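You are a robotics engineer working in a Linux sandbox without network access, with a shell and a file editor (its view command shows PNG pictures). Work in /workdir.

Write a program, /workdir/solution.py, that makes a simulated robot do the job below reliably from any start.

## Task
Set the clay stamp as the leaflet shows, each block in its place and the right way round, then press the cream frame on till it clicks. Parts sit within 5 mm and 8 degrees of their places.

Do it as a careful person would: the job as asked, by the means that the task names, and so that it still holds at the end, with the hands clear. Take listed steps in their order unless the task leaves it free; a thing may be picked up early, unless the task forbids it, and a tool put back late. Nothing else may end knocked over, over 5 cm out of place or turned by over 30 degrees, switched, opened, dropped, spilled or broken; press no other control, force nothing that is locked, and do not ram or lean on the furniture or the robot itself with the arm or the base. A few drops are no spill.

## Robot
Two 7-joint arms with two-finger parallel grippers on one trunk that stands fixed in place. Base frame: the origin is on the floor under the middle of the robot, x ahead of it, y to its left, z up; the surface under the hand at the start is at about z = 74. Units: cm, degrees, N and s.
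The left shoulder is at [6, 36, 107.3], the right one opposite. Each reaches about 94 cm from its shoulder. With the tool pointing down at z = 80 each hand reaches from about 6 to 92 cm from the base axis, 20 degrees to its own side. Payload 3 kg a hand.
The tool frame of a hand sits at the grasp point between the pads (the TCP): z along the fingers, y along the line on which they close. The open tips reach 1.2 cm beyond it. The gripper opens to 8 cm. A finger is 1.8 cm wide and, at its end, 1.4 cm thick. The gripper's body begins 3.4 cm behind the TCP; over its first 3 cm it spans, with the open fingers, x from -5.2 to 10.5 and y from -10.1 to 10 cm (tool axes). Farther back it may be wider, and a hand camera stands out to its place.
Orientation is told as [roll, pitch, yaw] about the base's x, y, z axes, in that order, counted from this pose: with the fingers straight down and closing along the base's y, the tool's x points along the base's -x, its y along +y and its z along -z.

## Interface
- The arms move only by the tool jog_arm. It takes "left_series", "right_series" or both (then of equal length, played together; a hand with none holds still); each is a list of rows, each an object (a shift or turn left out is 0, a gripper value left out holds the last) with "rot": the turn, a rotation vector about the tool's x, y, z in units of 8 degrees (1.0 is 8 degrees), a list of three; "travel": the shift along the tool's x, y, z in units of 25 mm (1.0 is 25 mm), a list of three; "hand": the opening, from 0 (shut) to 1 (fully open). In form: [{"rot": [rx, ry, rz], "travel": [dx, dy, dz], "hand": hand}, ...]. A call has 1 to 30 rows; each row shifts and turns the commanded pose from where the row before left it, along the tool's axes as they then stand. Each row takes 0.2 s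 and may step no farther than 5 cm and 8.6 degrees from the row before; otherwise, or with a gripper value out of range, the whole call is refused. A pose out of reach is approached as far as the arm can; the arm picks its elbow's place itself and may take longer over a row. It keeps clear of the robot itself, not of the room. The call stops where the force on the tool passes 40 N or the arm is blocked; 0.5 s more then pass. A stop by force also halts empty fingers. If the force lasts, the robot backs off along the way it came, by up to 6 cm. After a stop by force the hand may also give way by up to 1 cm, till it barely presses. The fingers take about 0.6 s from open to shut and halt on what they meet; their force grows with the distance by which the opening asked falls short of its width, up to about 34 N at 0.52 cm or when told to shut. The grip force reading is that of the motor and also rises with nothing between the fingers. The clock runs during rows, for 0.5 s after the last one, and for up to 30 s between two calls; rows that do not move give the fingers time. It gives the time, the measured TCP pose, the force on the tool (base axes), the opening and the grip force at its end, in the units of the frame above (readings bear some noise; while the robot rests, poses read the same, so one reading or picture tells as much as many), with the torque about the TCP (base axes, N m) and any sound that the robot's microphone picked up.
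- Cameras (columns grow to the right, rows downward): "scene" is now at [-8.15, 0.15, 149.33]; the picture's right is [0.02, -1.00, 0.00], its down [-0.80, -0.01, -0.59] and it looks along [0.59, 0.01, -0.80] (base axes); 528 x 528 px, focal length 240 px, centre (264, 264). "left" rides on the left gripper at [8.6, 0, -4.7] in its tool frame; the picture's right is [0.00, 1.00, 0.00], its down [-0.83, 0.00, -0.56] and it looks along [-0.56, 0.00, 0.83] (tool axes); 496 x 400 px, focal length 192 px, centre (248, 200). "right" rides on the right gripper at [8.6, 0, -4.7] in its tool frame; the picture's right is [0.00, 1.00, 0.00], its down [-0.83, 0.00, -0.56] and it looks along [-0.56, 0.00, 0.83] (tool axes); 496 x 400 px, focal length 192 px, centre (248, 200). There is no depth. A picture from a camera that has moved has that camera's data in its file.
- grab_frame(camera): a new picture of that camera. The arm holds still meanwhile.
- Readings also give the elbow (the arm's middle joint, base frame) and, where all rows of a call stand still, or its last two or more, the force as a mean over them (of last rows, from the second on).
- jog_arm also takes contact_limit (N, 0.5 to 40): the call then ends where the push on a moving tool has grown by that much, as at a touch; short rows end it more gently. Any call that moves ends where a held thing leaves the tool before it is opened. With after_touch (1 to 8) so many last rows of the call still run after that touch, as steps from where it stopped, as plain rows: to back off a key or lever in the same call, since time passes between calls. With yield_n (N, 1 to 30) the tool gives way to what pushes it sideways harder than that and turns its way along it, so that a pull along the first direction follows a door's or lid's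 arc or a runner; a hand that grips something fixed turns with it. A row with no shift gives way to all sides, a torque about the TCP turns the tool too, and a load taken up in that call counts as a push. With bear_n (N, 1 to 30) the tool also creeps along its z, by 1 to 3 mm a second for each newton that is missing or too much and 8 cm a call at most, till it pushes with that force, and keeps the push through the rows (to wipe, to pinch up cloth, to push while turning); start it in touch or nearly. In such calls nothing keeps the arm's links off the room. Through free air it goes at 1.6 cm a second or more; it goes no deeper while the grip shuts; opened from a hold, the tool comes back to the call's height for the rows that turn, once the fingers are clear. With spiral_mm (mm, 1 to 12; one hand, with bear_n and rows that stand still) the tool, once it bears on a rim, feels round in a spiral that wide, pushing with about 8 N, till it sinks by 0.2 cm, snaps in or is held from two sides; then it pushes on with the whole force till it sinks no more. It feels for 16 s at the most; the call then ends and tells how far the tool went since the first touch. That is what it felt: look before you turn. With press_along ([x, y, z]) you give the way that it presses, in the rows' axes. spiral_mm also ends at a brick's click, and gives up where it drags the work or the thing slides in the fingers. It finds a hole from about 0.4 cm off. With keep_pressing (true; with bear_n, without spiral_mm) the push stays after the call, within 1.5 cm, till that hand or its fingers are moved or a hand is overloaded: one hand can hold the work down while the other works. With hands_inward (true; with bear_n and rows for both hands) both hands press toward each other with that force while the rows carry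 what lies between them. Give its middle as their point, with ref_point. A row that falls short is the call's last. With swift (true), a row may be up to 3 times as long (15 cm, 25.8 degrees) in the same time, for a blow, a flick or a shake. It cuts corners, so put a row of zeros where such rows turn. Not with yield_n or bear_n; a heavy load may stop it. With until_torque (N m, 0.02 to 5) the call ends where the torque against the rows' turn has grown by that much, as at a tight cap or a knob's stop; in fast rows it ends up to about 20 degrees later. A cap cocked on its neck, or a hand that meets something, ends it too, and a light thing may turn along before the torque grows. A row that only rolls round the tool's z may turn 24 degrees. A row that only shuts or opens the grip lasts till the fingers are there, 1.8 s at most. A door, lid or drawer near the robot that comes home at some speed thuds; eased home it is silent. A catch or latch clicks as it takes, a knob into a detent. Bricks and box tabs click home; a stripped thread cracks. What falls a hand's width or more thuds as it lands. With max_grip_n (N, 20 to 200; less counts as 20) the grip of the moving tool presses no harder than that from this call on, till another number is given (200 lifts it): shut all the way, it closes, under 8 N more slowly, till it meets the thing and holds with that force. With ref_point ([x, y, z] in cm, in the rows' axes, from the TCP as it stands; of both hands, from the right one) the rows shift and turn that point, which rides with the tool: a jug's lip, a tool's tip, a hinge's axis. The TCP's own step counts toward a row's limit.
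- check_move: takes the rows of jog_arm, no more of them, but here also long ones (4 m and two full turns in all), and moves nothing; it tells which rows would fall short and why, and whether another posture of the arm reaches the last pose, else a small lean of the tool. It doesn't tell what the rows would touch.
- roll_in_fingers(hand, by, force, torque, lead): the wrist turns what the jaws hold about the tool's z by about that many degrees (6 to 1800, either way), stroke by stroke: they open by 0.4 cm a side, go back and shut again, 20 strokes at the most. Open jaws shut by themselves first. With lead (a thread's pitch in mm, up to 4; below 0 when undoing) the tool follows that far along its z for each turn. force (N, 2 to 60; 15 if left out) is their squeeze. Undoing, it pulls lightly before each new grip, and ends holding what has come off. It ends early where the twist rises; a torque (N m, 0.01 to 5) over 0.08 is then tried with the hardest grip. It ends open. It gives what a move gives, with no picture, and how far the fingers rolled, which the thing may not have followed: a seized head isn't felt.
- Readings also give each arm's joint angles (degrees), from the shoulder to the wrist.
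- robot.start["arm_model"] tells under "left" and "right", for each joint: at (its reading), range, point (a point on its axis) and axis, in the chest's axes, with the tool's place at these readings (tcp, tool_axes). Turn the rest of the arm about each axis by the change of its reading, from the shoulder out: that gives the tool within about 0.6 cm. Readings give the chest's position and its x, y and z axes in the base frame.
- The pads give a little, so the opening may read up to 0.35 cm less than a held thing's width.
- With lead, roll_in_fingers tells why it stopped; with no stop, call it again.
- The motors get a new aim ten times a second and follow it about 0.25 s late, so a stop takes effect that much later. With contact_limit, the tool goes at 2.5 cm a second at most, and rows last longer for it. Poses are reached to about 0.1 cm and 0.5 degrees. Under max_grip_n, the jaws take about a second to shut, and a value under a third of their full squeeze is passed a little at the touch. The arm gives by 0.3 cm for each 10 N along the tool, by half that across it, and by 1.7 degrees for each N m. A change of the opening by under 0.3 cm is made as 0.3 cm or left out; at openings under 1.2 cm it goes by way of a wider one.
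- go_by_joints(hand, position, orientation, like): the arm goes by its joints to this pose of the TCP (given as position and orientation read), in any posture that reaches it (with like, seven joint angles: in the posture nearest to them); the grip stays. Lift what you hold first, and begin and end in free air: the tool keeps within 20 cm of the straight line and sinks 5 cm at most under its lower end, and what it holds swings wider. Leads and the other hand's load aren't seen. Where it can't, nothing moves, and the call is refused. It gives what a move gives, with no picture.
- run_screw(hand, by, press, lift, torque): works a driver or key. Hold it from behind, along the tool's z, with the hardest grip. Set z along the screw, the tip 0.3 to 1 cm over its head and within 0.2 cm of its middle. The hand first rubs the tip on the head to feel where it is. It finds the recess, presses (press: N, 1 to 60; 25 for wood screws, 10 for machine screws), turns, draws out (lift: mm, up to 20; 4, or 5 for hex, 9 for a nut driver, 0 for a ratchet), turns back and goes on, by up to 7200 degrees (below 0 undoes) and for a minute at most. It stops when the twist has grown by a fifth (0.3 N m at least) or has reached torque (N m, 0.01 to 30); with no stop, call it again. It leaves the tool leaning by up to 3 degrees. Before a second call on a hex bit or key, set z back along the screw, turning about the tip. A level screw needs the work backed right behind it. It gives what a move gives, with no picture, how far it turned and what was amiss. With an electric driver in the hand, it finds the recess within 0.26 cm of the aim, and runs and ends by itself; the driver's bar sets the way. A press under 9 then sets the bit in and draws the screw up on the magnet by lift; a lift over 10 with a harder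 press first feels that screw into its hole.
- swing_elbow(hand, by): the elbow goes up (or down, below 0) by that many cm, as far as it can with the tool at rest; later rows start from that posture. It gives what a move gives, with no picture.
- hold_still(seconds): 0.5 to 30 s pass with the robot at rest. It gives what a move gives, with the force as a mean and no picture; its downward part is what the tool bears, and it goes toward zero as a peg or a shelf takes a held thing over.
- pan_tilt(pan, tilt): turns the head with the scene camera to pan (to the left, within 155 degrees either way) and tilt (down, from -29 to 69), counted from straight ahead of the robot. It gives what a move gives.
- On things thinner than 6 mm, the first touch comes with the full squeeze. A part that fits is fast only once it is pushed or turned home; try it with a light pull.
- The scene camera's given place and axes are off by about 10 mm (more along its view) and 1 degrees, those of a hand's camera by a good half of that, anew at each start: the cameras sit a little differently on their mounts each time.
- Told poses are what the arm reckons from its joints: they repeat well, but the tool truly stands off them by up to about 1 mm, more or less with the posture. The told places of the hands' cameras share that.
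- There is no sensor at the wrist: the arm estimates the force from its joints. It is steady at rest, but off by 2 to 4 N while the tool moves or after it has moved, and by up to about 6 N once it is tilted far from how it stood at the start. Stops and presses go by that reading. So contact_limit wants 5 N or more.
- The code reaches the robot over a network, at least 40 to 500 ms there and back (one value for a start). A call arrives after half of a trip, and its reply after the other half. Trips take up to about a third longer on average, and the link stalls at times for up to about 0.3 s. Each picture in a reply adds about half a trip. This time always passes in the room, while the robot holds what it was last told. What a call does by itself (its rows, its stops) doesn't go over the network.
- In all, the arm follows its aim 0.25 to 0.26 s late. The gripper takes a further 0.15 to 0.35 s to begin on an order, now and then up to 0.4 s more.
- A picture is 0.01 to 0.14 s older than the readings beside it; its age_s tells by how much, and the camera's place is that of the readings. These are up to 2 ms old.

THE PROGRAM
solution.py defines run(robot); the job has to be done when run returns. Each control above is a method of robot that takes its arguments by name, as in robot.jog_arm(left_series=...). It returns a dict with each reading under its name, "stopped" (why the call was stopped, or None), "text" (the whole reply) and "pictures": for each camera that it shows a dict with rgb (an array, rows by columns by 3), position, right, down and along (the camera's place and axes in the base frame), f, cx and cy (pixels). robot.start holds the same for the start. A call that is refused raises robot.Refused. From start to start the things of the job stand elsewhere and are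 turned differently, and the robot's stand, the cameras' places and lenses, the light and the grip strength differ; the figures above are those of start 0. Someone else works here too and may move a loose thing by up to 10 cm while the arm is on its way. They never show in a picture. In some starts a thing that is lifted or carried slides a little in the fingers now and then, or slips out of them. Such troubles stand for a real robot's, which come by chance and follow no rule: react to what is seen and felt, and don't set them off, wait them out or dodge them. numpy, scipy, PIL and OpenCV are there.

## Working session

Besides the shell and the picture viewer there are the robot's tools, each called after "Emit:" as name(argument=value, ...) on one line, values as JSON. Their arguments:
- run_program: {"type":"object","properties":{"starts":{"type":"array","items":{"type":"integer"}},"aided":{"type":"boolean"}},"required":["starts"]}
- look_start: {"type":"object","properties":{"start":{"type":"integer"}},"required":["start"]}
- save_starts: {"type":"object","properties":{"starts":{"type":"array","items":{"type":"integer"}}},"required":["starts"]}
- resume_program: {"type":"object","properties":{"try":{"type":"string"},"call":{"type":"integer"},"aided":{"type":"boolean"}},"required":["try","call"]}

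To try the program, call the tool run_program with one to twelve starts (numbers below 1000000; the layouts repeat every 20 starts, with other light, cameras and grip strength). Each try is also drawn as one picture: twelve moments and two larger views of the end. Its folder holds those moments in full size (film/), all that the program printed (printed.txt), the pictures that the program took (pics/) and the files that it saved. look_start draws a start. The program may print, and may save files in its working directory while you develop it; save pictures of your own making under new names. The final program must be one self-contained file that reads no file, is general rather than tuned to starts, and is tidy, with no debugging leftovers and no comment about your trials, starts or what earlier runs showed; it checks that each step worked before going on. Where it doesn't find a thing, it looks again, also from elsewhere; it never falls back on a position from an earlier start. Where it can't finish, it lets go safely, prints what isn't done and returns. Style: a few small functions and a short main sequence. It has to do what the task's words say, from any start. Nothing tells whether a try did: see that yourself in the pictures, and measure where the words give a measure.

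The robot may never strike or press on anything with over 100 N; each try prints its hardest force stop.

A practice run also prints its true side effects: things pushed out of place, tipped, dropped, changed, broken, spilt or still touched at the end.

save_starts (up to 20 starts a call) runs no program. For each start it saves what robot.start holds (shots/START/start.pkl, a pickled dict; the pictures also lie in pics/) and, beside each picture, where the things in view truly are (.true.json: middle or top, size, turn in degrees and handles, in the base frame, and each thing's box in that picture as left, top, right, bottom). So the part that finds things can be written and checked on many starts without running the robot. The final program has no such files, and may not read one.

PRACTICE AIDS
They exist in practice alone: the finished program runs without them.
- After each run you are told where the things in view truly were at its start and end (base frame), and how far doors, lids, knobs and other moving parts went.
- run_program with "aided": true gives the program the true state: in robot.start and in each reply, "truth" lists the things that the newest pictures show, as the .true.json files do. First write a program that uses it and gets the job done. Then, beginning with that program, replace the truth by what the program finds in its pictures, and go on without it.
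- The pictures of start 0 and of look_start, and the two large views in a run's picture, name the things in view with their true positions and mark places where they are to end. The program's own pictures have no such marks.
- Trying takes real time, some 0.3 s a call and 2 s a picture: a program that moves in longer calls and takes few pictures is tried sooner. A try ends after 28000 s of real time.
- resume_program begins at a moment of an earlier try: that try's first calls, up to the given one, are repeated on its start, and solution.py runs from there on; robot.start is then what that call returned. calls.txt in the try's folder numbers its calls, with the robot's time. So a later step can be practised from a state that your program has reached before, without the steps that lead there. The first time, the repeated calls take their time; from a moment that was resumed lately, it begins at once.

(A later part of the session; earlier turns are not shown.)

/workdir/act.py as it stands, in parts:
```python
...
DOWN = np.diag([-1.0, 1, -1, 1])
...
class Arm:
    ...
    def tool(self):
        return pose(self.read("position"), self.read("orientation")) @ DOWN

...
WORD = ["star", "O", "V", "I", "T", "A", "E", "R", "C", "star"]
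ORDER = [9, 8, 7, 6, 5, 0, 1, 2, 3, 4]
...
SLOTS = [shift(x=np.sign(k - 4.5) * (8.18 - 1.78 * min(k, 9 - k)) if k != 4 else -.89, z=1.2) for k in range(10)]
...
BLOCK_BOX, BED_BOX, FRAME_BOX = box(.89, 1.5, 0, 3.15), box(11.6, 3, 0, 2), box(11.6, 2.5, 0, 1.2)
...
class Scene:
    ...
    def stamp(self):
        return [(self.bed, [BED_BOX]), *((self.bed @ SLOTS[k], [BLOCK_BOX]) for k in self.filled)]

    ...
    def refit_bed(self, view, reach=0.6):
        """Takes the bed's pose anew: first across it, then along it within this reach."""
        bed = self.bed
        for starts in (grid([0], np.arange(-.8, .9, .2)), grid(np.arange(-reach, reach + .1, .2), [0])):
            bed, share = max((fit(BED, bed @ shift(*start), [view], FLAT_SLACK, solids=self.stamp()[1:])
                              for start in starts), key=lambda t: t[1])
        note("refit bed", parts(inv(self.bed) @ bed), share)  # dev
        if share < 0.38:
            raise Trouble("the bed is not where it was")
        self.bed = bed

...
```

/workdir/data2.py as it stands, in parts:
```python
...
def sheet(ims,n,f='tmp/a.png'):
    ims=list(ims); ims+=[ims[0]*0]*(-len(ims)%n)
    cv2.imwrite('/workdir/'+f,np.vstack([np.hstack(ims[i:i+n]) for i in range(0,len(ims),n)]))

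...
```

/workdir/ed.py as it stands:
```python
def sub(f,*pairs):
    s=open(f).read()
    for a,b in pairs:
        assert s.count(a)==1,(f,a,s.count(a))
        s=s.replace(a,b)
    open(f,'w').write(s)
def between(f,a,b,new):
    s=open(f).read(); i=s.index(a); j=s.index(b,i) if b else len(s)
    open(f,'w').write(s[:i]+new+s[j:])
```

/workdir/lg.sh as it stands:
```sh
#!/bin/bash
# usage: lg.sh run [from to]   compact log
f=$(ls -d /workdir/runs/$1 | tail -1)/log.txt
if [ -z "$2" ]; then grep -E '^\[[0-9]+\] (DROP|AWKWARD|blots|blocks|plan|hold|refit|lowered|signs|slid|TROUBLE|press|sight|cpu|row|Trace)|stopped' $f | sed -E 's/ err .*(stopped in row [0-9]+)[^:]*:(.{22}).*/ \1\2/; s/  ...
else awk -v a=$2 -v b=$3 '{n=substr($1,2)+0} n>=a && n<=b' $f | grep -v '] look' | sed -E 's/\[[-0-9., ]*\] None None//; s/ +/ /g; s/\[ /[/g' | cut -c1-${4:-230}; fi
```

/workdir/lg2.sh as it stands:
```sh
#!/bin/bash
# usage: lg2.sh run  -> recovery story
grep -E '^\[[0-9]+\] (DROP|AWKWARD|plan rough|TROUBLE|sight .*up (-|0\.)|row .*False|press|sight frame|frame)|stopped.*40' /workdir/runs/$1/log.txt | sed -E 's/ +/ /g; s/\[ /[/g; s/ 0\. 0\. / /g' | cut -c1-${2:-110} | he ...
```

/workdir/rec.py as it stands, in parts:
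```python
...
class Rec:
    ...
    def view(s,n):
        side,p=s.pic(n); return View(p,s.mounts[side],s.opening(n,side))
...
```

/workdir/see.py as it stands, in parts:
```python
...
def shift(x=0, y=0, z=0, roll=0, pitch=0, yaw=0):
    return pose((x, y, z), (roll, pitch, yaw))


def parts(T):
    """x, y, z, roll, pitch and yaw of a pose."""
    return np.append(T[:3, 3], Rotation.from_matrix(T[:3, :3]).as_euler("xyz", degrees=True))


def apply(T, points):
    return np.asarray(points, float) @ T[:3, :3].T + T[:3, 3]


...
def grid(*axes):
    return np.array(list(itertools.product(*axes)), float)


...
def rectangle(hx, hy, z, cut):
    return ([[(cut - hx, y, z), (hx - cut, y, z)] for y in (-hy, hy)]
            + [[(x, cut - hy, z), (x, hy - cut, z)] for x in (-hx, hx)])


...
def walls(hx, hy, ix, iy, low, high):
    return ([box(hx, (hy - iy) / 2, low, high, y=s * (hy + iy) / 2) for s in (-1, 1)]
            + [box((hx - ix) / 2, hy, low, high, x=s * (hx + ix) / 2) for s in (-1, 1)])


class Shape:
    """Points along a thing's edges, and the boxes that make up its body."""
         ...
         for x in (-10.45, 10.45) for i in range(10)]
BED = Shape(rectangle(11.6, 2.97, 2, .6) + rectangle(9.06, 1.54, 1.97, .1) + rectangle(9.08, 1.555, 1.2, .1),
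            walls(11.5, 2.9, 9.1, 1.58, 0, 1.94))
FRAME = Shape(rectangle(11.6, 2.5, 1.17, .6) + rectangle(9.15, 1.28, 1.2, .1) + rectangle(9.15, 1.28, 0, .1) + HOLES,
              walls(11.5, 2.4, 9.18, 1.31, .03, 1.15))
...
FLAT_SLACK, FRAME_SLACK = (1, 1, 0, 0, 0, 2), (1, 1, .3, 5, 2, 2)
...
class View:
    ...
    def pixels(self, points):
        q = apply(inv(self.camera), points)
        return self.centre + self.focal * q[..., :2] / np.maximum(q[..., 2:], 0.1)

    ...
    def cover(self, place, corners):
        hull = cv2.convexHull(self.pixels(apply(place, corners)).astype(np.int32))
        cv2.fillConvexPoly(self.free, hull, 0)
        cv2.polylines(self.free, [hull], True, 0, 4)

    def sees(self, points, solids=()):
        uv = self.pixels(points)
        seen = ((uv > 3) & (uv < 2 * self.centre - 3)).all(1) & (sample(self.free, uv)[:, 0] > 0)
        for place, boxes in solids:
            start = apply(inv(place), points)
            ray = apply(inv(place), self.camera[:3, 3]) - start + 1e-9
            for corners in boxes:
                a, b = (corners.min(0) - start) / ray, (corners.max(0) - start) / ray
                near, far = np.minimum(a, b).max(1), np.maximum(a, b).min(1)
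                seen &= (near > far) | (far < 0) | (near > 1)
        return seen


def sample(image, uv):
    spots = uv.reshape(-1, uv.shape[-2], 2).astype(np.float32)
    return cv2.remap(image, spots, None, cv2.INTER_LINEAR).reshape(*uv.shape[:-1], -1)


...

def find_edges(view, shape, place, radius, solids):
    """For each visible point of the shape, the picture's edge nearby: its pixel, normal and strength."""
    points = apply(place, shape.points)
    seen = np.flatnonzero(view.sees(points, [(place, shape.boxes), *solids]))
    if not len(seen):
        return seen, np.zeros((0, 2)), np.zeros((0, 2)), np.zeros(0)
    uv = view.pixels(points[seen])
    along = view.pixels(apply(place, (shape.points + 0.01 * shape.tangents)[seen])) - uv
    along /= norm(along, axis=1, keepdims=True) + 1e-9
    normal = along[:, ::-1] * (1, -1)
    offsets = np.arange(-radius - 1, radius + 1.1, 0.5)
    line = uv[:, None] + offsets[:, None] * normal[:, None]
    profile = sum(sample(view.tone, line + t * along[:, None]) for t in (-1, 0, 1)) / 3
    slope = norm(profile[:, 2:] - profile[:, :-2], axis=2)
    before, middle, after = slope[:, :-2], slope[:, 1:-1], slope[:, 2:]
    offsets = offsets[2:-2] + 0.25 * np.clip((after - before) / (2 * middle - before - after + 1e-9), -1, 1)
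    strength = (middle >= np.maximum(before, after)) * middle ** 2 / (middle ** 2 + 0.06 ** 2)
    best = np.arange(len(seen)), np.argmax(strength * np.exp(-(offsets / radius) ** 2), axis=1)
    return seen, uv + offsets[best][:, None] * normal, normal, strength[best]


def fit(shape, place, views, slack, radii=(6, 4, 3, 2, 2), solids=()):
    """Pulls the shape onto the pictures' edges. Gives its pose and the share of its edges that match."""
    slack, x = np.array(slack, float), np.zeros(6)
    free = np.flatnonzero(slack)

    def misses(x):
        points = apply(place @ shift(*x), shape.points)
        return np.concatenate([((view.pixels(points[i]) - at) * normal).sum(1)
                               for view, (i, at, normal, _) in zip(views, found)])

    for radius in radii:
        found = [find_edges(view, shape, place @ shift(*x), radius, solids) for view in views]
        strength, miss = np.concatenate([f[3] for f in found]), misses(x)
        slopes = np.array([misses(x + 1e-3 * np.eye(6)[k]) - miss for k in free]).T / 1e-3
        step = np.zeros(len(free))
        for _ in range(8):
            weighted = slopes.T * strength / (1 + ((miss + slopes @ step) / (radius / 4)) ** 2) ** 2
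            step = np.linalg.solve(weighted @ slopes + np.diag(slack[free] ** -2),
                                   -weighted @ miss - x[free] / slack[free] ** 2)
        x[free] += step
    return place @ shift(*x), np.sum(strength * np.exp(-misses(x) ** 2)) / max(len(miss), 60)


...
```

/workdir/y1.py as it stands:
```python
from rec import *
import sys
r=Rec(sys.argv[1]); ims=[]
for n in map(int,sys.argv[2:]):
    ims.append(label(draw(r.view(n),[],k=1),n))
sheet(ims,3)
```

View /workdir/tmp/a.png

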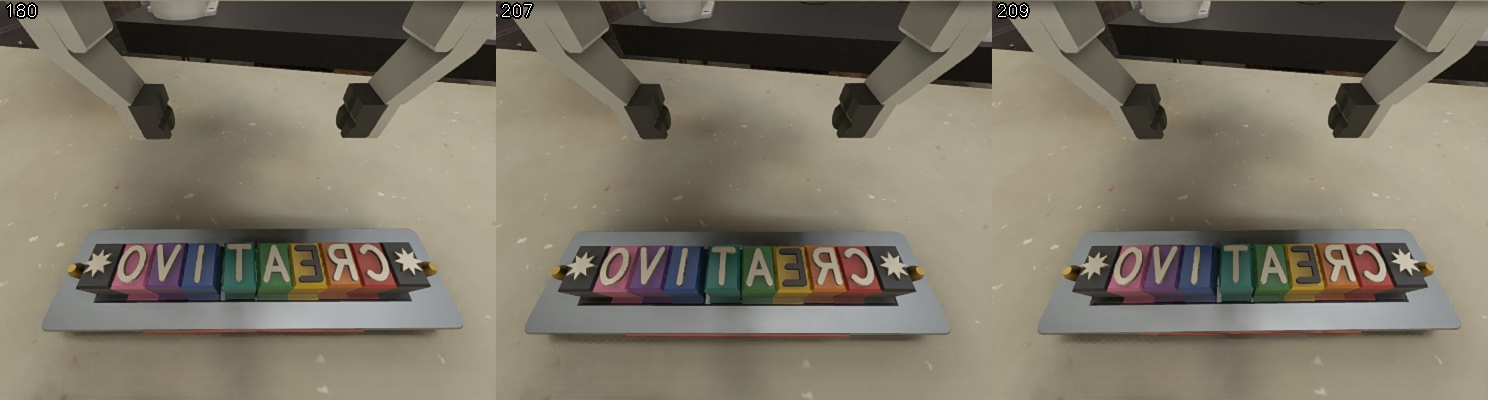

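```bash
cd /workdir && cat > a4.py <<'E'
from rec import *
r=Rec('029_start150')
def bed_before(r,n):
    bed=None
    for i,a,k in r.notes:
        if i>=n: break
        if a[0]=='bed': bed=shift(*a[1])
        elif a[0]=='refit bed': bed=(bed if bed is not None else shift(68.73655499353181, -6.491306035929888, 74.0, 0.0, 0.0, 100.93589861430458))@shift(*a[1])
    return bed
for n in (180,):
    bed0=bed=bed_before(r,n); v=r.view(n); sol=lambda b:[(b@SLOTS[k],[BLOCK_BOX]) for k in range(10)]
    for starts in (grid([0], np.arange(-.8, .9, .2)), grid(np.arange(-.6, .7, .2), [0])):
        res=[fit(BED,bed@shift(*s),[v],FLAT_SLACK,solids=sol(bed0)) for s in starts]
        for s,(b,sh) in zip(starts,res): print(s.round(1),parts(inv(bed0)@b)[[0,1,5]].round(2),round(sh,3))
        bed=max(res,key=lambda t:t[1])[0]
    ims=[]
    for b in (bed0,bed):
        im=cv2.resize(v.rgb,None,fx=3,fy=3,interpolation=cv2.INTER_CUBIC).clip(0,255).astype(np.uint8)
        seen,at,nr,st=find_edges(v,BED,b,2,sol(bed0))
        for p,q,s in zip(v.pixels(apply(b,BED.points[seen])),at,st):
            cv2.circle(im,tuple(int(x) for x in (p+.5)*3),2,(0,255,0) if s*np.exp(-norm(p-q)**2)>.4 else (255,0,0),-1)
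        ims.append(np.ascontiguousarray(im[::-1,::-1][630:1080]))
    sheet(ims,1)
E
python a4.py
```

```text
[ 0.  -0.8] [ 0.02 -0.58 -0.33] 0.135
[ 0.  -0.6] [ 0.03 -0.49 -0.38] 0.178
[ 0.  -0.4] [ 0.02 -0.28  0.37] 0.22
[ 0.  -0.2] [ 0.05 -0.1  -1.02] 0.349
[ 0. -0.] [ 0.02  0.08 -0.07] 0.664
[0.  0.2] [ 0.02  0.08 -0.07] 0.665
[0.  0.4] [ 0.02  0.08 -0.07] 0.664
[0.  0.6] [ 0.01  0.64 -0.32] 0.174
[0.  0.8] [0.02 0.8  0.6 ] 0.154
[-0.6  0. ] [-0.12  0.08 -0.06] 0.663
[-0.4  0. ] [-0.12  0.08 -0.07] 0.663
[-0.2  0. ] [-0.12  0.08 -0.06] 0.663
[0. 0.] [ 0.02  0.08 -0.07] 0.663
[0.2 0. ] [ 0.02  0.08 -0.07] 0.664
[0.4 0. ] [ 0.16  0.08 -0.07] 0.613
[0.6 0. ] [ 0.54  0.08 -0.06] 0.665
```

View /workdir/tmp/a.png

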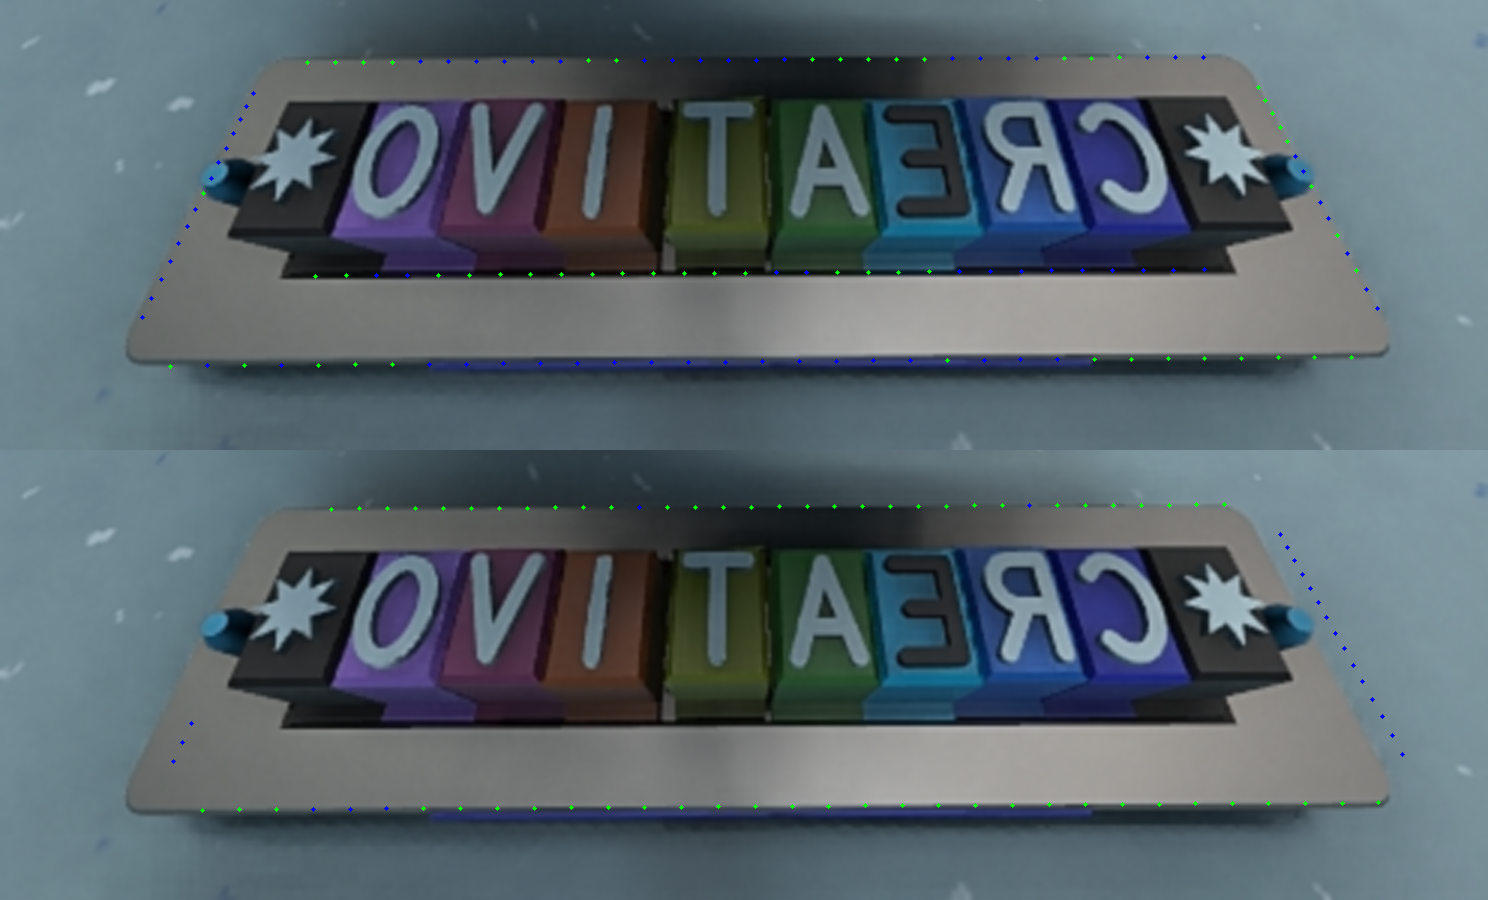

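```bash
cd /workdir && python - <<'E'
from ed import *
sub('see.py',
("""BED = Shape(rectangle(11.6, 2.97, 2, .6) + rectangle(9.06, 1.54, 1.97, .1) + rectangle(9.08, 1.555, 1.2, .1),
            walls(11.5, 2.9, 9.1, 1.58, 0, 1.94))
""","""BED_LINES = rectangle(11.6, 2.97, 2, .6) + rectangle(9.06, 1.54, 1.97, .1) + rectangle(9.08, 1.555, 1.2, .1)
BED = Shape(BED_LINES, walls(11.5, 2.9, 9.1, 1.58, 0, 1.94))
"""))
E
cat > a5.py <<'E'
from rec import *
import glob,os,sys,re
from multiprocessing import Pool
def refit(v,bed0,filled,reach,new):
    bed=bed0; shape=Shape(BED_LINES,BED.boxes+[apply(SLOTS[k],BLOCK_BOX) for k in filled]) if new else BED
    sol=[] if new else [(bed0@SLOTS[k],[BLOCK_BOX]) for k in filled]
    for starts in (grid([0], np.arange(-.8, .9, .2)), grid(np.arange(-reach, reach+.1, .2), [0])):
        bed,sh=max((fit(shape,bed@shift(*s),[v],FLAT_SLACK,solids=sol) for s in starts),key=lambda t:t[1])
    return bed,sh
def one(d):
    name=os.path.basename(d); r=Rec(name); out=[]; bed=None; filled=set(); held=None; pend=None
    beds=[]
    for j,(i,a,k) in enumerate(r.notes):
        if a[0]=='bed': bed=shift(*a[1])
        if a[0]=='plan' and a[1]!='frame': tool=shift(*a[3])@inv(DOWN)
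        if a[0]=='hold': held=(i,a[1],a[2])
        if a[0]=='lowered' and held: pend=held[1]
        if a[0]=='TROUBLE': pend=None
        if a[0]=='plan' and pend:
            filled.add(next((q for q in ORDER if WORD[q]==pend and q not in filled),9)); pend=None
        if a[0]=='refit bed' and bed is not None:
            if pend and not (held and held[0]==i): filled.add(next((q for q in ORDER if WORD[q]==pend and q not in filled),9)); pend=None
            v=r.view(i); kind='row'
            if held and held[0]==i:
                kind='hold'; v.cover(v.tool@inv(tool)@shift(*held[2]),BLOCK_BOX)
            res=[refit(v,bed,filled,.6,new) for new in (0,1)]
            out.append((name,i,kind,len(filled),res)); bed=bed@shift(*a[1])
    if not out: return []
    mid=np.median([parts(x[4][1][0]) for x in out],0); M=shift(*mid)
    return [(x[0],x[1],x[2],x[3],[np.append(parts(inv(M)@b)[[0,1,5]],s) for b,s in x[4]]) for x in out]
if __name__=='__main__':
    ds=sorted(glob.glob('runs/02[678]_*'))
    with Pool(2) as p: al=[x for o in p.map(one,ds) for x in o]
    pickle.dump(al,open('tmp/a5.pkl','wb'))
    for kind in ('row','hold'):
        for new in (0,1):
            e=np.array([x[4][new] for x in al if x[2]==kind]); print(kind,new,len(e),'rms',np.sqrt((e[:,:3]**2).mean(0)).round(3),'max',abs(e[:,:3]).max(0).round(2),'share',e[:,3].min().round(2),e[:,3].mean().round(2))
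    for x in al:
        if abs(x[4][0][0]-x[4][1][0])>.2 or abs(x[4][0][1]-x[4][1][1])>.08: print(x[:4],x[4][0].round(2),x[4][1].round(2))
E
time python a5.py
```

```text
row 0 113 rms [0.14 0.08 0.18] max [1.04 0.26 0.63] share 0.53 0.7
row 1 113 rms [0.11 0.08 0.17] max [0.41 0.26 0.63] share 0.51 0.7
hold 0 326 rms [0.12 0.1  0.29] max [0.57 0.33 1.19] share 0.47 0.75
hold 1 326 rms [0.12 0.09 0.28] max [0.57 0.33 1.1 ] share 0.55 0.76
('026_start104', 158, 'hold', 9) [0.01 0.05 0.04 0.69] [ 0.09 -0.07 -0.05  0.72]
('026_start111', 241, 'hold', 8) [-0.06 -0.08  0.3   0.63] [-0.06  0.07  0.12  0.72]
('026_start111', 254, 'hold', 9) [ 0.04 -0.11  0.79  0.63] [-0.05  0.06 -0.17  0.67]
('026_start115', 172, 'row', 10) [-0.2  -0.05 -0.45  0.63] [-0.2  -0.14 -0.04  0.65]
('027_start125', 254, 'hold', 9) [0.01 0.15 0.13 0.73] [0.01 0.   0.09 0.74]
('027_start128', 151, 'hold', 8) [-0.03 -0.13  0.22  0.77] [-0.03  0.02 -0.01  0.76]
('027_start129', 179, 'hold', 9) [ 0.03 -0.   -0.19  0.73] [-0.06 -0.15 -0.07  0.76]
('028_start150', 170, 'row', 6) [-1.04 -0.08  0.12  0.71] [-0.37 -0.08  0.11  0.71]
('028_start154', 135, 'hold', 7) [-0.04  0.03 -0.1   0.7 ] [-0.04 -0.1  -0.02  0.71]
real	0m49.105s
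user	1m34.173s
sys	0m0.620s
```

```bash
cd /workdir && grep -n "solids" see.py; python - <<'E'
from ed import *
sub('see.py',
("def find_edges(view, shape, place, radius, solids):","def find_edges(view, shape, place, radius):"),
("view.sees(points, [(place, shape.boxes), *solids])","view.sees(points) & ~view.hidden(shape, place)"),
("radii=(6, 4, 3, 2, 2), solids=()):","radii=(6, 4, 3, 2, 2)):"),
("place @ shift(*x), radius, solids) for","place @ shift(*x), radius) for"))
between('see.py','    def sees(self, points','\n\ndef sample','''    def sees(self, points):
        uv = self.pixels(points)
        return ((uv > 3) & (uv < 2 * self.centre - 3)).all(1) & (sample(self.free, uv)[:, 0] > 0)

    def hidden(self, shape, place):
        """Which of a shape's points lie behind its own body."""
        ray = apply(inv(place), self.camera[:3, 3]) - shape.points + 1e-9
        behind = np.zeros(len(ray), bool)
        for corners in shape.boxes:
            a, b = (corners.min(0) - shape.points) / ray, (corners.max(0) - shape.points) / ray
            near, far = np.minimum(a, b).max(1), np.maximum(a, b).min(1)
            behind |= (near <= far) & (far >= 0) & (near <= 1)
        return behind
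''')
sub('act.py',
("""        bed = self.bed
        for starts""","""        bed, shape = self.bed, Shape(BED_LINES, BED.boxes + [apply(SLOTS[k], BLOCK_BOX) for k in self.filled])
        for starts"""),
("""            bed, share = max((fit(BED, bed @ shift(*start), [view], FLAT_SLACK, solids=self.stamp()[1:])
                              for start in starts), key=lambda t: t[1])
""","""            fits = [fit(shape, bed @ shift(*start), [view], FLAT_SLACK) for start in starts]
            bed, share = max(fits, key=lambda t: t[1])
"""))
E
grep -n "solids\|sees(" see.py; sed -i 's/,solids=sol)/)/; s/for new in (0,1)\]$/for new in (1,1)]/' a5.py; sed -i "s/runs\/02\[678\]_\*/runs\/028_*/" a5.py; python a5.py
```

```text
169:    def sees(self, points, solids=()):
172:        for place, boxes in solids:
210:def find_edges(view, shape, place, radius, solids):
213:    seen = np.flatnonzero(view.sees(points, [(place, shape.boxes), *solids]))
231:def fit(shape, place, views, slack, radii=(6, 4, 3, 2, 2), solids=()):
242:        found = [find_edges(view, shape, place @ shift(*x), radius, solids) for view in views]
150:        spots = spots[self.sees(spots)]
169:    def sees(self, points):
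215:    seen = np.flatnonzero(view.sees(points) & ~view.hidden(shape, place))
294:        tries = [(share * view.sees(apply(place, shape.points)).mean() + tint * steel(view, place), place, view)
row 0 48 rms [0.15 0.07 0.14] max [0.41 0.26 0.52] share 0.6 0.71
row 1 48 rms [0.15 0.07 0.14] max [0.41 0.26 0.52] share 0.6 0.71
hold 0 126 rms [0.14 0.1  0.31] max [0.57 0.33 1.02] share 0.55 0.76
hold 1 126 rms [0.14 0.1  0.31] max [0.57 0.33 1.02] share 0.55 0.76
```

```bash
cd /workdir && ./lg2.sh 028_start158 150 40; for d in runs/02[678]_*; do grep -h "TROUBLE\|AWKWARD" $d/log.txt | sed "s/^/$(basename $d) /" | cut -c1-130; done | grep -v start150
```

```text
[18] frame [76.55 -4.95 75.36 -1.04 0.21 98.04]
[22] row star 0.47 0.47 0.25 False
[30] AWKWARD the fingers missed the star
[32] TROUBLE the star block is not where it was
[50] frame [76.58 -4.98 75.37 -1.39 0.3 98. ]
[54] row star 0.48 0.48 0.20 False
[62] AWKWARD the fingers missed the star
[66] plan rough star left [0. 0. 1.55 180. ] [-19.65 -33.76] [46. 40. 74. -173.72]
[72] TROUBLE stopped in row 22 (left hand): the held thing left the tool; the commanded pose is now the measured one
[92] frame [76.61 -4.96 75.34 -1.05 0.16 98.14]
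[99] row star 0.47 0.48 0.25 False
[99] row star 0.46 0.46 -0.10 False
[163] sight A 0.64@[59.4 7.3 74. ] up 1.0 118 0.25@[57.9 7.1 74.9] up 0.0 28
[211] TROUBLE stopped in row 4 (right hand): the held thing left the tool; the commanded pose is now the measured one
[230] frame [76.68 -4.99 75.3 -1.05 0.31 97.98]
[295] sight frame [76.56 -4.68 75.22 -0.11 -0.05 98.12] 0.71
[304] press True 77.48
026_start102 [79] TROUBLE stopped in row 4 (right hand): the held thing left the tool; the commanded pose is now the measured one
026_start111 [31] TROUBLE stopped in row 4 (left hand): the held thing left the tool; the commanded pose is now the measured one
026_start111 [102] TROUBLE stopped in row 4 (right hand): the held thing left the tool; the commanded pose is now the measured one
026_start111 [165] TROUBLE stopped in row 3 (right hand): the held thing left the tool; the commanded pose is now the measured one
026_start112 [46] TROUBLE stopped in row 9 (right hand): the held thing left the tool; the commanded pose is now the measured one
026_start117 [32] TROUBLE stopped in row 3 (left hand): the held thing left the tool; the commanded pose is now the measured one
027_start120 [181] TROUBLE stopped in row 4 (right hand): the held thing left the tool; the commanded pose is now the measured one
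027_start125 [55] TROUBLE stopped in row 4 (right hand): the held thing left the tool; the commanded pose is now the measured one
027_start125 [223] TROUBLE stopped in row 9 (right hand): the held thing left the tool; the commanded pose is now the measured one
027_start126 [76] TROUBLE stopped in row 6 (right hand): the held thing left the tool; the commanded pose is now the measured one
027_start126 [108] TROUBLE stopped in row 5 (right hand): the held thing left the tool; the commanded pose is now the measured one
027_start126 [196] TROUBLE stopped in row 6 (right hand): the held thing left the tool; the commanded pose is now the measured one
027_start133 [74] TROUBLE stopped in row 4 (right hand): the held thing left the tool; the commanded pose is now the measured one
027_start133 [121] TROUBLE stopped in row 4 (left hand): the held thing left the tool; the commanded pose is now the measured one
027_start138 [62] AWKWARD the fingers missed the R
027_start139 [116] TROUBLE stopped in row 7 (left hand): the held thing left the tool; the commanded pose is now the measured one
028_start142 [113] TROUBLE stopped in row 6 (right hand): the held thing left the tool; the commanded pose is now the measured one
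028_start146 [96] TROUBLE stopped in row 4 (left hand): the held thing left the tool; the commanded pose is now the measured one
028_start146 [154] TROUBLE stopped in row 12 (left hand): the held thing left the tool; the commanded pose is now the measured one
028_start158 [30] AWKWARD the fingers missed the star
028_start158 [32] TROUBLE the star block is not where it was
028_start158 [62] AWKWARD the fingers missed the star
028_start158 [72] TROUBLE stopped in row 22 (left hand): the held thing left the tool; the commanded pose is now the measured one
028_start158 [211] TROUBLE stopped in row 4 (right hand): the held thing left the tool; the commanded pose is now the measured one
```

```bash
cd /workdir && ./lg.sh 028_start158 22 32 170 | grep -v locate;  ./lg.sh 028_start158 54 72 170 | grep -v locate; python y1.py 028_start158 25 32 57 64
```

```text
[22] refit bed [-0.01 0.03 0. 0. 0. 0.26] 0.74
[22] row star 0.47 0.47 0.25 False
[22] blocks star [71.62 13.51 74. 5.86] star [48.78 -29.16 74. 169.91] C [52.2 -34.11 74. -73.05] R [64.17 12.73 74. -134.17] E [77.23 -40.6 74. -54.18] A [59.56 7.44 74.
[22] plan star left [-0.2 0. 2.3 0. 0. 180. ] direct
[23] move right [40. -42. 100. -0. 0. -0.] err [0. -0.11 0.04 0. 0.1 -0.1 ] F [0.7, -0.2, 1.5] 8.00 
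[24] move left [71.82 13.53 82.5 0. 0. 5.86] err [0.08 -0.04 0.04 -0.2 0.2 0.26] F [-0.2, 0.4, 0.7] 3.58 
[25] sight star 0.88@[71.2 13.4 74. ] up 1.0 5 0.06@[74.7 6.6 74. ] up 1.0 147
[25] plan star left [-0.2 0. 2.3 0. 0. 180. ] direct
[26] move left [71.4 13.42 80.5 0. 0. 5.42] err [-0.06 0. -0.17 -0. -0.3 -0.18] F [-1.2, -0.3, 2.3] 3.58 
[27] move left [71.4 13.42 76.3 0. 0. 5.42] err [-0.12 0.01 -0.09 -0. -0.3 -0.18] F [0.4, -1.2, 2.2] 3.58 
[28] fingers 0.00 22.80 
[29] fingers 3.58 0.10 
[30] move left [71.4 13.42 82.5 0. 0. 5.42] err [-0.04 0.07 0.04 -0.1 -0.3 -0.18] F [1.3, -0.9, 0.5] 3.58 
[30] AWKWARD the fingers missed the star
[31] move left [71.2 5.4 86. 0. 0. -90. ] err [0.04 0.16 -0.09 -0.3 -0. -0.2 ] F [0.4, -0.6, -0.9] 7.97 
[32] blots star
[32] TROUBLE the star block is not where it was
[54] refit bed [0.03 -0.03 0. 0. 0. 0.14] 0.70
[54] row star 0.48 0.48 0.20 False
[54] blocks star [81.35 15.36 74. 7.62] star [48.88 -29.27 74. 170.72] C [52.18 -34.19 74. -73.38] R [64.2 12.61 74. -133.2 ] E [77.35 -40.81 74. -51.35] A [59.66 7.3 74.
[54] plan star left [-0.2 0. 2.3 0. 0. 180. ] direct
[55] move right [40. -42. 100. -0. 0. 0.] err [0.05 -0.06 0.11 -0.2 -0.2 -0.1 ] F [0.1, -0.5, 0.9] 8.00 
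[56] move left [81.55 15.39 82.5 0. 0. 7.62] err [-0.03 0.24 -0.09 -0.1 0.1 -0.08] F [0.8, -1.0, 0.1] 3.65 
[57] sight star 0.87@[80.9 15.3 74. ] up 1.0 6 0.12@[84.4 11.1 74. ] up 1.0 -9
[57] plan star left [-0.2 0. 2.3 0. 0. 180. ] direct
[58] move left [81.08 15.35 80.5 0. 0. 6.28] err [0.01 -0.16 0.18 0.3 0.2 -0.02] F [0.2, 0.5, 0.8] 3.65 
[59] move left [81.08 15.35 76.3 0. 0. 6.28] err [-0.01 -0.17 0.24 0.3 0.2 -0.02] F [1.0, -0.7, 0.4] 3.65 
[60] fingers 2.88 29.10 
[61] fingers 3.58 0.10 
[62] move left [81.08 15.35 82.5 0. 0. 6.28] err [-0.01 -0.16 0.29 0.3 0.2 -0.02] F [0.8, -1.4, -0.5] 3.58 
[62] AWKWARD the fingers missed the star
[63] move left [72.88 15.33 86. 0. 0. 180. ] err [0.01 0.14 0.17 -0.2 0.3 0.2 ] F [1.7, -0.5, -0.1] 8.00 
[64] blots star 0.80@[80.8 15. ] 0.77@[80.8 15. ]
[65] move left [72.79 14.96 86. 0. 0. 180. ] err [0.11 -0.14 0.04 -0.2 -0.3 -0. ] F [1.8, 0.0, -0.3] 8.00 
[66] blots star 0.81@[80.8 15. ] 0.78@[80.7 15. ]
[66] plan rough star left [0. 0. 1.55 0. 0. 180. ] [-19.65 -33.76] [46. 40. 74. 0. 0. -173.72]
[67] move left [80.76 14.96 81.75 0. 0. -173.72] err [0.05 -0.18 0.08 0.4 0. -0.22] F [-0.3, -1.3, 0.5] 6.59 
[68] move left [80.76 14.96 79.75 0. 0. -173.72] err [0.11 -0.16 -0.04 0.4 0.2 -0.22] F [-0.4, -1.2, 1.3] 6.59 
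[69] move left [80.76 14.96 75.55 0. 0. -173.72] err [0.03 -0.19 0.04 0.4 0.1 -0.12] F [0.6, 0.1, 1.1] 6.59 
[70] fingers 2.91 29.50 
[71] move left [80.76 14.96 81.75 0. 0. -173.72] err [-0. -0.19 0.06 0.4 0. -0.22] F [0.3, -0.4, 0.2] 2.91 
[72] move left [46. 40. 81.5 0. 0. 6.28] err [-2.22 -2.05 -0.13 -0.2 -0.5 12.48] F [0.6, -1.3, 0.2] 0.00 [-1.2, 11.6, -1.6, 151.5, 0.9, 16.4, -9.8] stopped in row 22 (lef
[72] TROUBLE stopped in row 22 (left hand): the held thing left the tool; the commanded pose is now the measured one
```

View /workdir/tmp/a.png

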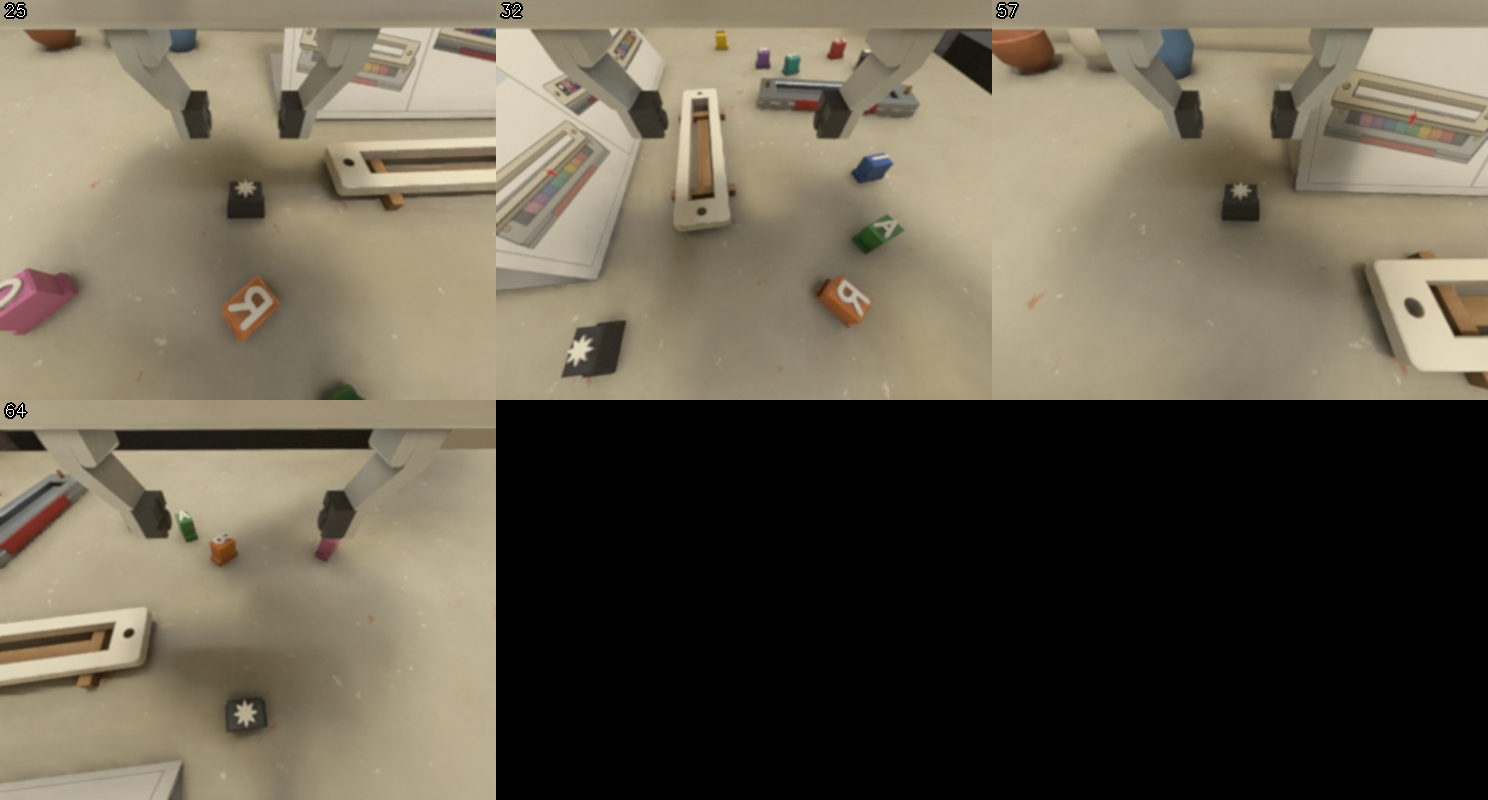

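```bash
cd /workdir && python build.py drop star O I E
```

```text
1246 lines dev
```

Emit:
run_program(starts=[70,61,65,67,72,79], aided=true)

```text
start 70: the program ran to its end; ended at 1113 s after 533 calls; force stops 0; side effects: none; picture: runs/030_start70/film.png
truly, at the start (base frame, cm): steel stamp bed middle [68.8, -6.6, 75.6], turned 101.0 degrees; star block middle [78.0, 10.3, 75.6], turned 123.0 degrees; letter block middle [55.9, -32.6, 75.6], turned 124.0 degrees; letter block middle [62.8, 21.3, 75.6], turned 119.0 degrees; letter block middle [75.1, -24.5, 75.6], turned -112.0 degrees; letter block middle [76.4, 20.5, 75.6], turned -64.0 degrees; letter block middle [60.0, -20.6, 75.6], turned -82.0 degrees; letter block middle [60.1, 2.0, 75.6], turned -105.0 degrees; letter block middle [81.8, -22.2, 75.6], turned -138.0 degrees; letter block middle [51.9, 21.6, 75.6], turned -45.0 degrees; star block middle [76.1, -33.5, 75.6], turned -54.0 degrees; keeper frame middle [80.4, -5.9, 75.8], turned 84.0 degrees; frame rest middle [83.0, -6.0, 74.6], turned -90.0 degrees
truly, at the end (base frame, cm): steel stamp bed middle [68.8, -6.6, 75.6], turned 101.0 degrees; star block middle [70.3, -14.6, 76.8], turned 101.0 degrees; letter block middle [67.7, -0.3, 76.8], turned 101.0 degrees; letter block middle [68.0, -2.0, 76.8], turned 100.0 degrees; letter block middle [68.3, -3.7, 76.8], turned 100.0 degrees; letter block middle [68.6, -5.5, 76.8], turned 100.0 degrees; letter block middle [69.0, -7.3, 76.8], turned 101.0 degrees; letter block middle [69.4, -9.4, 76.8], turned -79.0 degrees; letter block middle [69.7, -11.1, 76.8], turned 101.0 degrees; letter block middle [70.0, -12.9, 76.8], turned -79.0 degrees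; star block middle [67.3, 1.5, 76.8], turned -79.0 degrees; keeper frame middle [68.8, -6.6, 76.7], turned 101.0 degrees

start 61: the program ran to its end; ended at 941 s after 466 calls; force stops 0; side effects: none; picture: runs/030_start61/film.png
truly, at the start (base frame, cm): steel stamp bed middle [61.7, -4.9, 75.6], turned -126.0 degrees; star block middle [71.6, 12.3, 75.6], turned 40.0 degrees; letter block middle [68.5, -27.0, 75.6], turned -135.0 degrees; letter block middle [57.1, 14.7, 75.6], turned -123.0 degrees; letter block middle [71.6, -38.0, 75.6], turned 0.0 degrees; letter block middle [87.5, 11.8, 75.6], turned 23.0 degrees; letter block middle [63.0, -25.0, 75.6], turned -101.0 degrees; letter block middle [57.1, 8.9, 75.6], turned -87.0 degrees; letter block middle [68.6, -19.3, 75.6], turned 77.0 degrees; letter block middle [71.8, 28.9, 75.6], turned -117.0 degrees; star block middle [50.9, -29.9, 75.6], turned 106.0 degrees; keeper frame middle [77.5, -8.8, 75.8], turned -95.0 degrees; frame rest middle [77.5, -8.8, 74.6], turned -95.0 degrees
truly, at the end (base frame, cm): steel stamp bed middle [61.7, -4.9, 75.6], turned -125.0 degrees; star block middle [66.4, 1.7, 76.8], turned 54.0 degrees; letter block middle [58.0, -10.1, 76.8], turned -125.0 degrees; letter block middle [59.0, -8.7, 76.8], turned -125.0 degrees; letter block middle [60.0, -7.2, 76.8], turned -126.0 degrees; letter block middle [61.1, -5.8, 76.8], turned -126.0 degrees; letter block middle [62.1, -4.3, 76.8], turned -126.0 degrees; letter block middle [63.3, -2.6, 76.8], turned -126.0 degrees; letter block middle [64.4, -1.2, 76.8], turned -126.0 degrees; letter block middle [65.4, 0.3, 76.8], turned 54.0 degrees; star block middle [57.0, -11.5,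 76.8], turned 55.0 degrees; keeper frame middle [61.7, -4.9, 76.7], turned -125.0 degrees

start 65: the program ran to its end; ended at 959 s after 458 calls; force stops 0; side effects: none; picture: runs/030_start65/film.png
truly, at the start (base frame, cm): steel stamp bed middle [57.5, -6.6, 75.6], turned 89.0 degrees; star block middle [64.0, 22.3, 75.6], turned -34.0 degrees; letter block middle [67.0, -36.0, 75.6], turned -137.0 degrees; letter block middle [60.4, 16.2, 75.6], turned -5.0 degrees; letter block middle [57.4, -29.7, 75.6], turned -87.0 degrees; letter block middle [76.0, 21.6, 75.6], turned 77.0 degrees; letter block middle [48.8, -12.5, 75.6], turned -87.0 degrees; letter block middle [49.5, 0.6, 75.6], turned 23.0 degrees; letter block middle [52.4, -22.3, 75.6], turned 149.0 degrees; letter block middle [47.7, 31.8, 75.6], turned -62.0 degrees; star block middle [47.2, -32.7, 75.6], turned -156.0 degrees; keeper frame middle [72.0, -6.2, 75.8], turned -82.0 degrees; frame rest middle [72.0, -6.2, 74.6], turned -82.0 degrees; small clay petal middle [62.8, 62.8, 77.5], turned -90.0 degrees; clay candle seat middle [69.7, 60.2, 76.1], turned -90.0 degrees; small clay petal middle [70.8, 66.9, 77.5], turned -90.0 degrees
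truly, at the end (base frame, cm): steel stamp bed middle [57.5, -6.6, 75.6], turned 89.0 degrees; star block middle [57.3, -14.8, 76.8], turned 89.0 degrees; letter block middle [57.7, -0.3, 76.8], turned 88.0 degrees; letter block middle [57.6, -2.1, 76.8], turned 88.0 degrees; letter block middle [57.6, -3.8, 76.8], turned 88.0 degrees; letter block middle [57.6, -5.6, 76.8], turned 88.0 degrees; letter block middle [57.5, -7.6, 76.8], turned 89.0 degrees; letter block middle [57.4, -9.5, 76.8], turned 89.0 degrees; letter block middle [57.4, -11.3, 76.8], turned 89.0 degrees; letter block middle [57.4, -13.0, 76.8], turned -91.0 degrees; star block middle [57.7, 1.5, 76.8], turned -92.0 degrees; keeper frame middle [57.5, -6.6, 76.7], turned -91.0 degrees; small clay petal middle [62.8, 62.8, 77.5], turned -90.0 degrees

start 67: the program ran to its end; ended at 1111 s after 510 calls; force stops 0; side effects: none; picture: runs/030_start67/film.png
truly, at the start (base frame, cm): steel stamp bed middle [60.4, -3.5, 75.6], turned -168.0 degrees; star block middle [73.0, 20.3, 75.6], turned 141.0 degrees; letter block middle [66.8, -40.8, 75.6], turned -33.0 degrees; letter block middle [72.5, 6.9, 75.6], turned 161.0 degrees; letter block middle [67.9, -29.8, 75.6], turned 59.0 degrees; letter block middle [79.5, 29.2, 75.6], turned 88.0 degrees; letter block middle [58.9, -20.3, 75.6], turned -118.0 degrees; letter block middle [64.2, 10.7, 75.6], turned -5.0 degrees; letter block middle [73.0, -15.2, 75.6], turned -151.0 degrees; letter block middle [55.4, 24.9, 75.6], turned -150.0 degrees; star block middle [47.8, -20.4, 75.6], turned -15.0 degrees; keeper frame middle [79.8, 4.6, 75.8], turned -97.0 degrees
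truly, at the end (base frame, cm): steel stamp bed middle [60.4, -3.5, 75.6], turned -168.0 degrees; star block middle [68.3, -1.7, 76.8], turned -168.0 degrees; letter block middle [54.2, -4.8, 76.8], turned -167.0 degrees; letter block middle [55.9, -4.5, 76.8], turned -167.0 degrees; letter block middle [57.6, -4.1, 76.8], turned -167.0 degrees; letter block middle [59.3, -3.7, 76.8], turned -167.0 degrees; letter block middle [61.3, -3.2, 76.8], turned -168.0 degrees; letter block middle [63.2, -2.8, 76.8], turned -168.0 degrees; letter block middle [64.9, -2.4, 76.8], turned -167.0 degrees; letter block middle [66.6, -2.1, 76.8], turned -167.0 degrees; star block middle [52.5, -5.2, 76.8], turned 13.0 degrees; keeper frame middle [60.4, -3.5, 76.7], turned -168.0 degrees

start 72: the program ran to its end; ended at 921 s after 480 calls; force stops 0; side effects: none; picture: runs/030_start72/film.png
truly, at the start (base frame, cm): steel stamp bed middle [61.4, -10.2, 75.6], turned 12.0 degrees; star block middle [81.4, 12.8, 75.6], turned -80.0 degrees; letter block middle [58.3, -37.2, 75.6], turned -127.0 degrees; letter block middle [55.3, 9.5, 75.6], turned 49.0 degrees; letter block middle [71.8, -25.1, 75.6], turned 63.0 degrees; letter block middle [74.8, 11.9, 75.6], turned -65.0 degrees; letter block middle [65.8, -20.2, 75.6], turned -76.0 degrees; letter block middle [69.1, 3.7, 75.6], turned -21.0 degrees; letter block middle [72.8, -30.9, 75.6], turned -44.0 degrees; letter block middle [66.9, 18.8, 75.6], turned -41.0 degrees; star block middle [64.3, -35.8, 75.6], turned -140.0 degrees; keeper frame middle [82.6, -6.7, 75.8], turned -91.0 degrees; frame rest middle [82.6, -6.7, 74.6], turned -91.0 degrees
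truly, at the end (base frame, cm): steel stamp bed middle [61.4, -10.2, 75.6], turned 12.0 degrees; star block middle [53.5, -11.9, 76.8], turned -168.0 degrees; letter block middle [67.6, -8.9, 76.8], turned 12.0 degrees; letter block middle [65.9, -9.2, 76.8], turned 12.0 degrees; letter block middle [64.2, -9.6, 76.8], turned 12.0 degrees; letter block middle [62.5, -10.0, 76.8], turned 12.0 degrees; letter block middle [60.5, -10.4, 76.8], turned 12.0 degrees; letter block middle [58.6, -10.8, 76.8], turned 12.0 degrees; letter block middle [56.9, -11.2, 76.8], turned 12.0 degrees; letter block middle [55.2, -11.5, 76.8], turned -168.0 degrees; star block middle [69.3, -8.5, 76.8], turned -168.0 degrees; keeper frame middle [61.4, -10.2, 76.7], turned 12.0 degrees

start 79: the program ran to its end; ended at 792 s after 436 calls; force stops 0; side effects: none; picture: runs/030_start79/film.png
truly, at the start (base frame, cm): steel stamp bed middle [43.5, -5.0, 75.6], turned -175.0 degrees; star block middle [74.6, 12.9, 75.6], turned -86.0 degrees; letter block middle [55.9, -38.8, 75.6], turned -122.0 degrees; letter block middle [55.8, 18.5, 75.6], turned 115.0 degrees; letter block middle [61.2, -29.3, 75.6], turned -79.0 degrees; letter block middle [67.9, 26.6, 75.6], turned 88.0 degrees; letter block middle [50.8, -15.3, 75.6], turned -77.0 degrees; letter block middle [59.9, 4.2, 75.6], turned -74.0 degrees; letter block middle [67.6, -34.3, 75.6], turned 168.0 degrees; letter block middle [46.5, 11.6, 75.6], turned -157.0 degrees; star block middle [60.7, -19.7, 75.6], turned -114.0 degrees; keeper frame middle [70.2, -6.0, 75.8], turned 82.0 degrees; frame rest middle [68.0, -6.0, 74.6], turned -90.0 degrees; stamp leaflet middle [90.4, -6.4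, 87.3], turned -91.0 degrees; small clay petal middle [62.8, 62.8, 77.5], turned -90.0 degrees; clay candle seat middle [69.7, 60.2, 76.1], turned -90.0 degrees
truly, at the end (base frame, cm): steel stamp bed middle [43.5, -5.0, 75.6], turned -175.0 degrees; star block middle [35.5, -5.7, 76.8], turned -175.0 degrees; letter block middle [37.3, -5.5, 76.8], turned -175.0 degrees; letter block middle [39.0, -5.4, 76.8], turned -175.0 degrees; letter block middle [40.8, -5.2, 76.8], turned -175.0 degrees; letter block middle [42.5, -5.1, 76.8], turned -175.0 degrees; letter block middle [44.6, -4.9, 76.8], turned -176.0 degrees; letter block middle [46.4, -4.8, 76.8], turned -175.0 degrees; letter block middle [48.2, -4.6, 76.8], turned -175.0 degrees; letter block middle [49.9, -4.5, 76.8], turned -175.0 degrees; star block middle [51.7, -4.4, 76.8], turned -175.0 degrees; keeper frame middle [43.5, -5.0, 76.7], turned -175.0 degrees; small clay petal middle [62.8, 62.8, 77.5], turned -90.0 degrees
```

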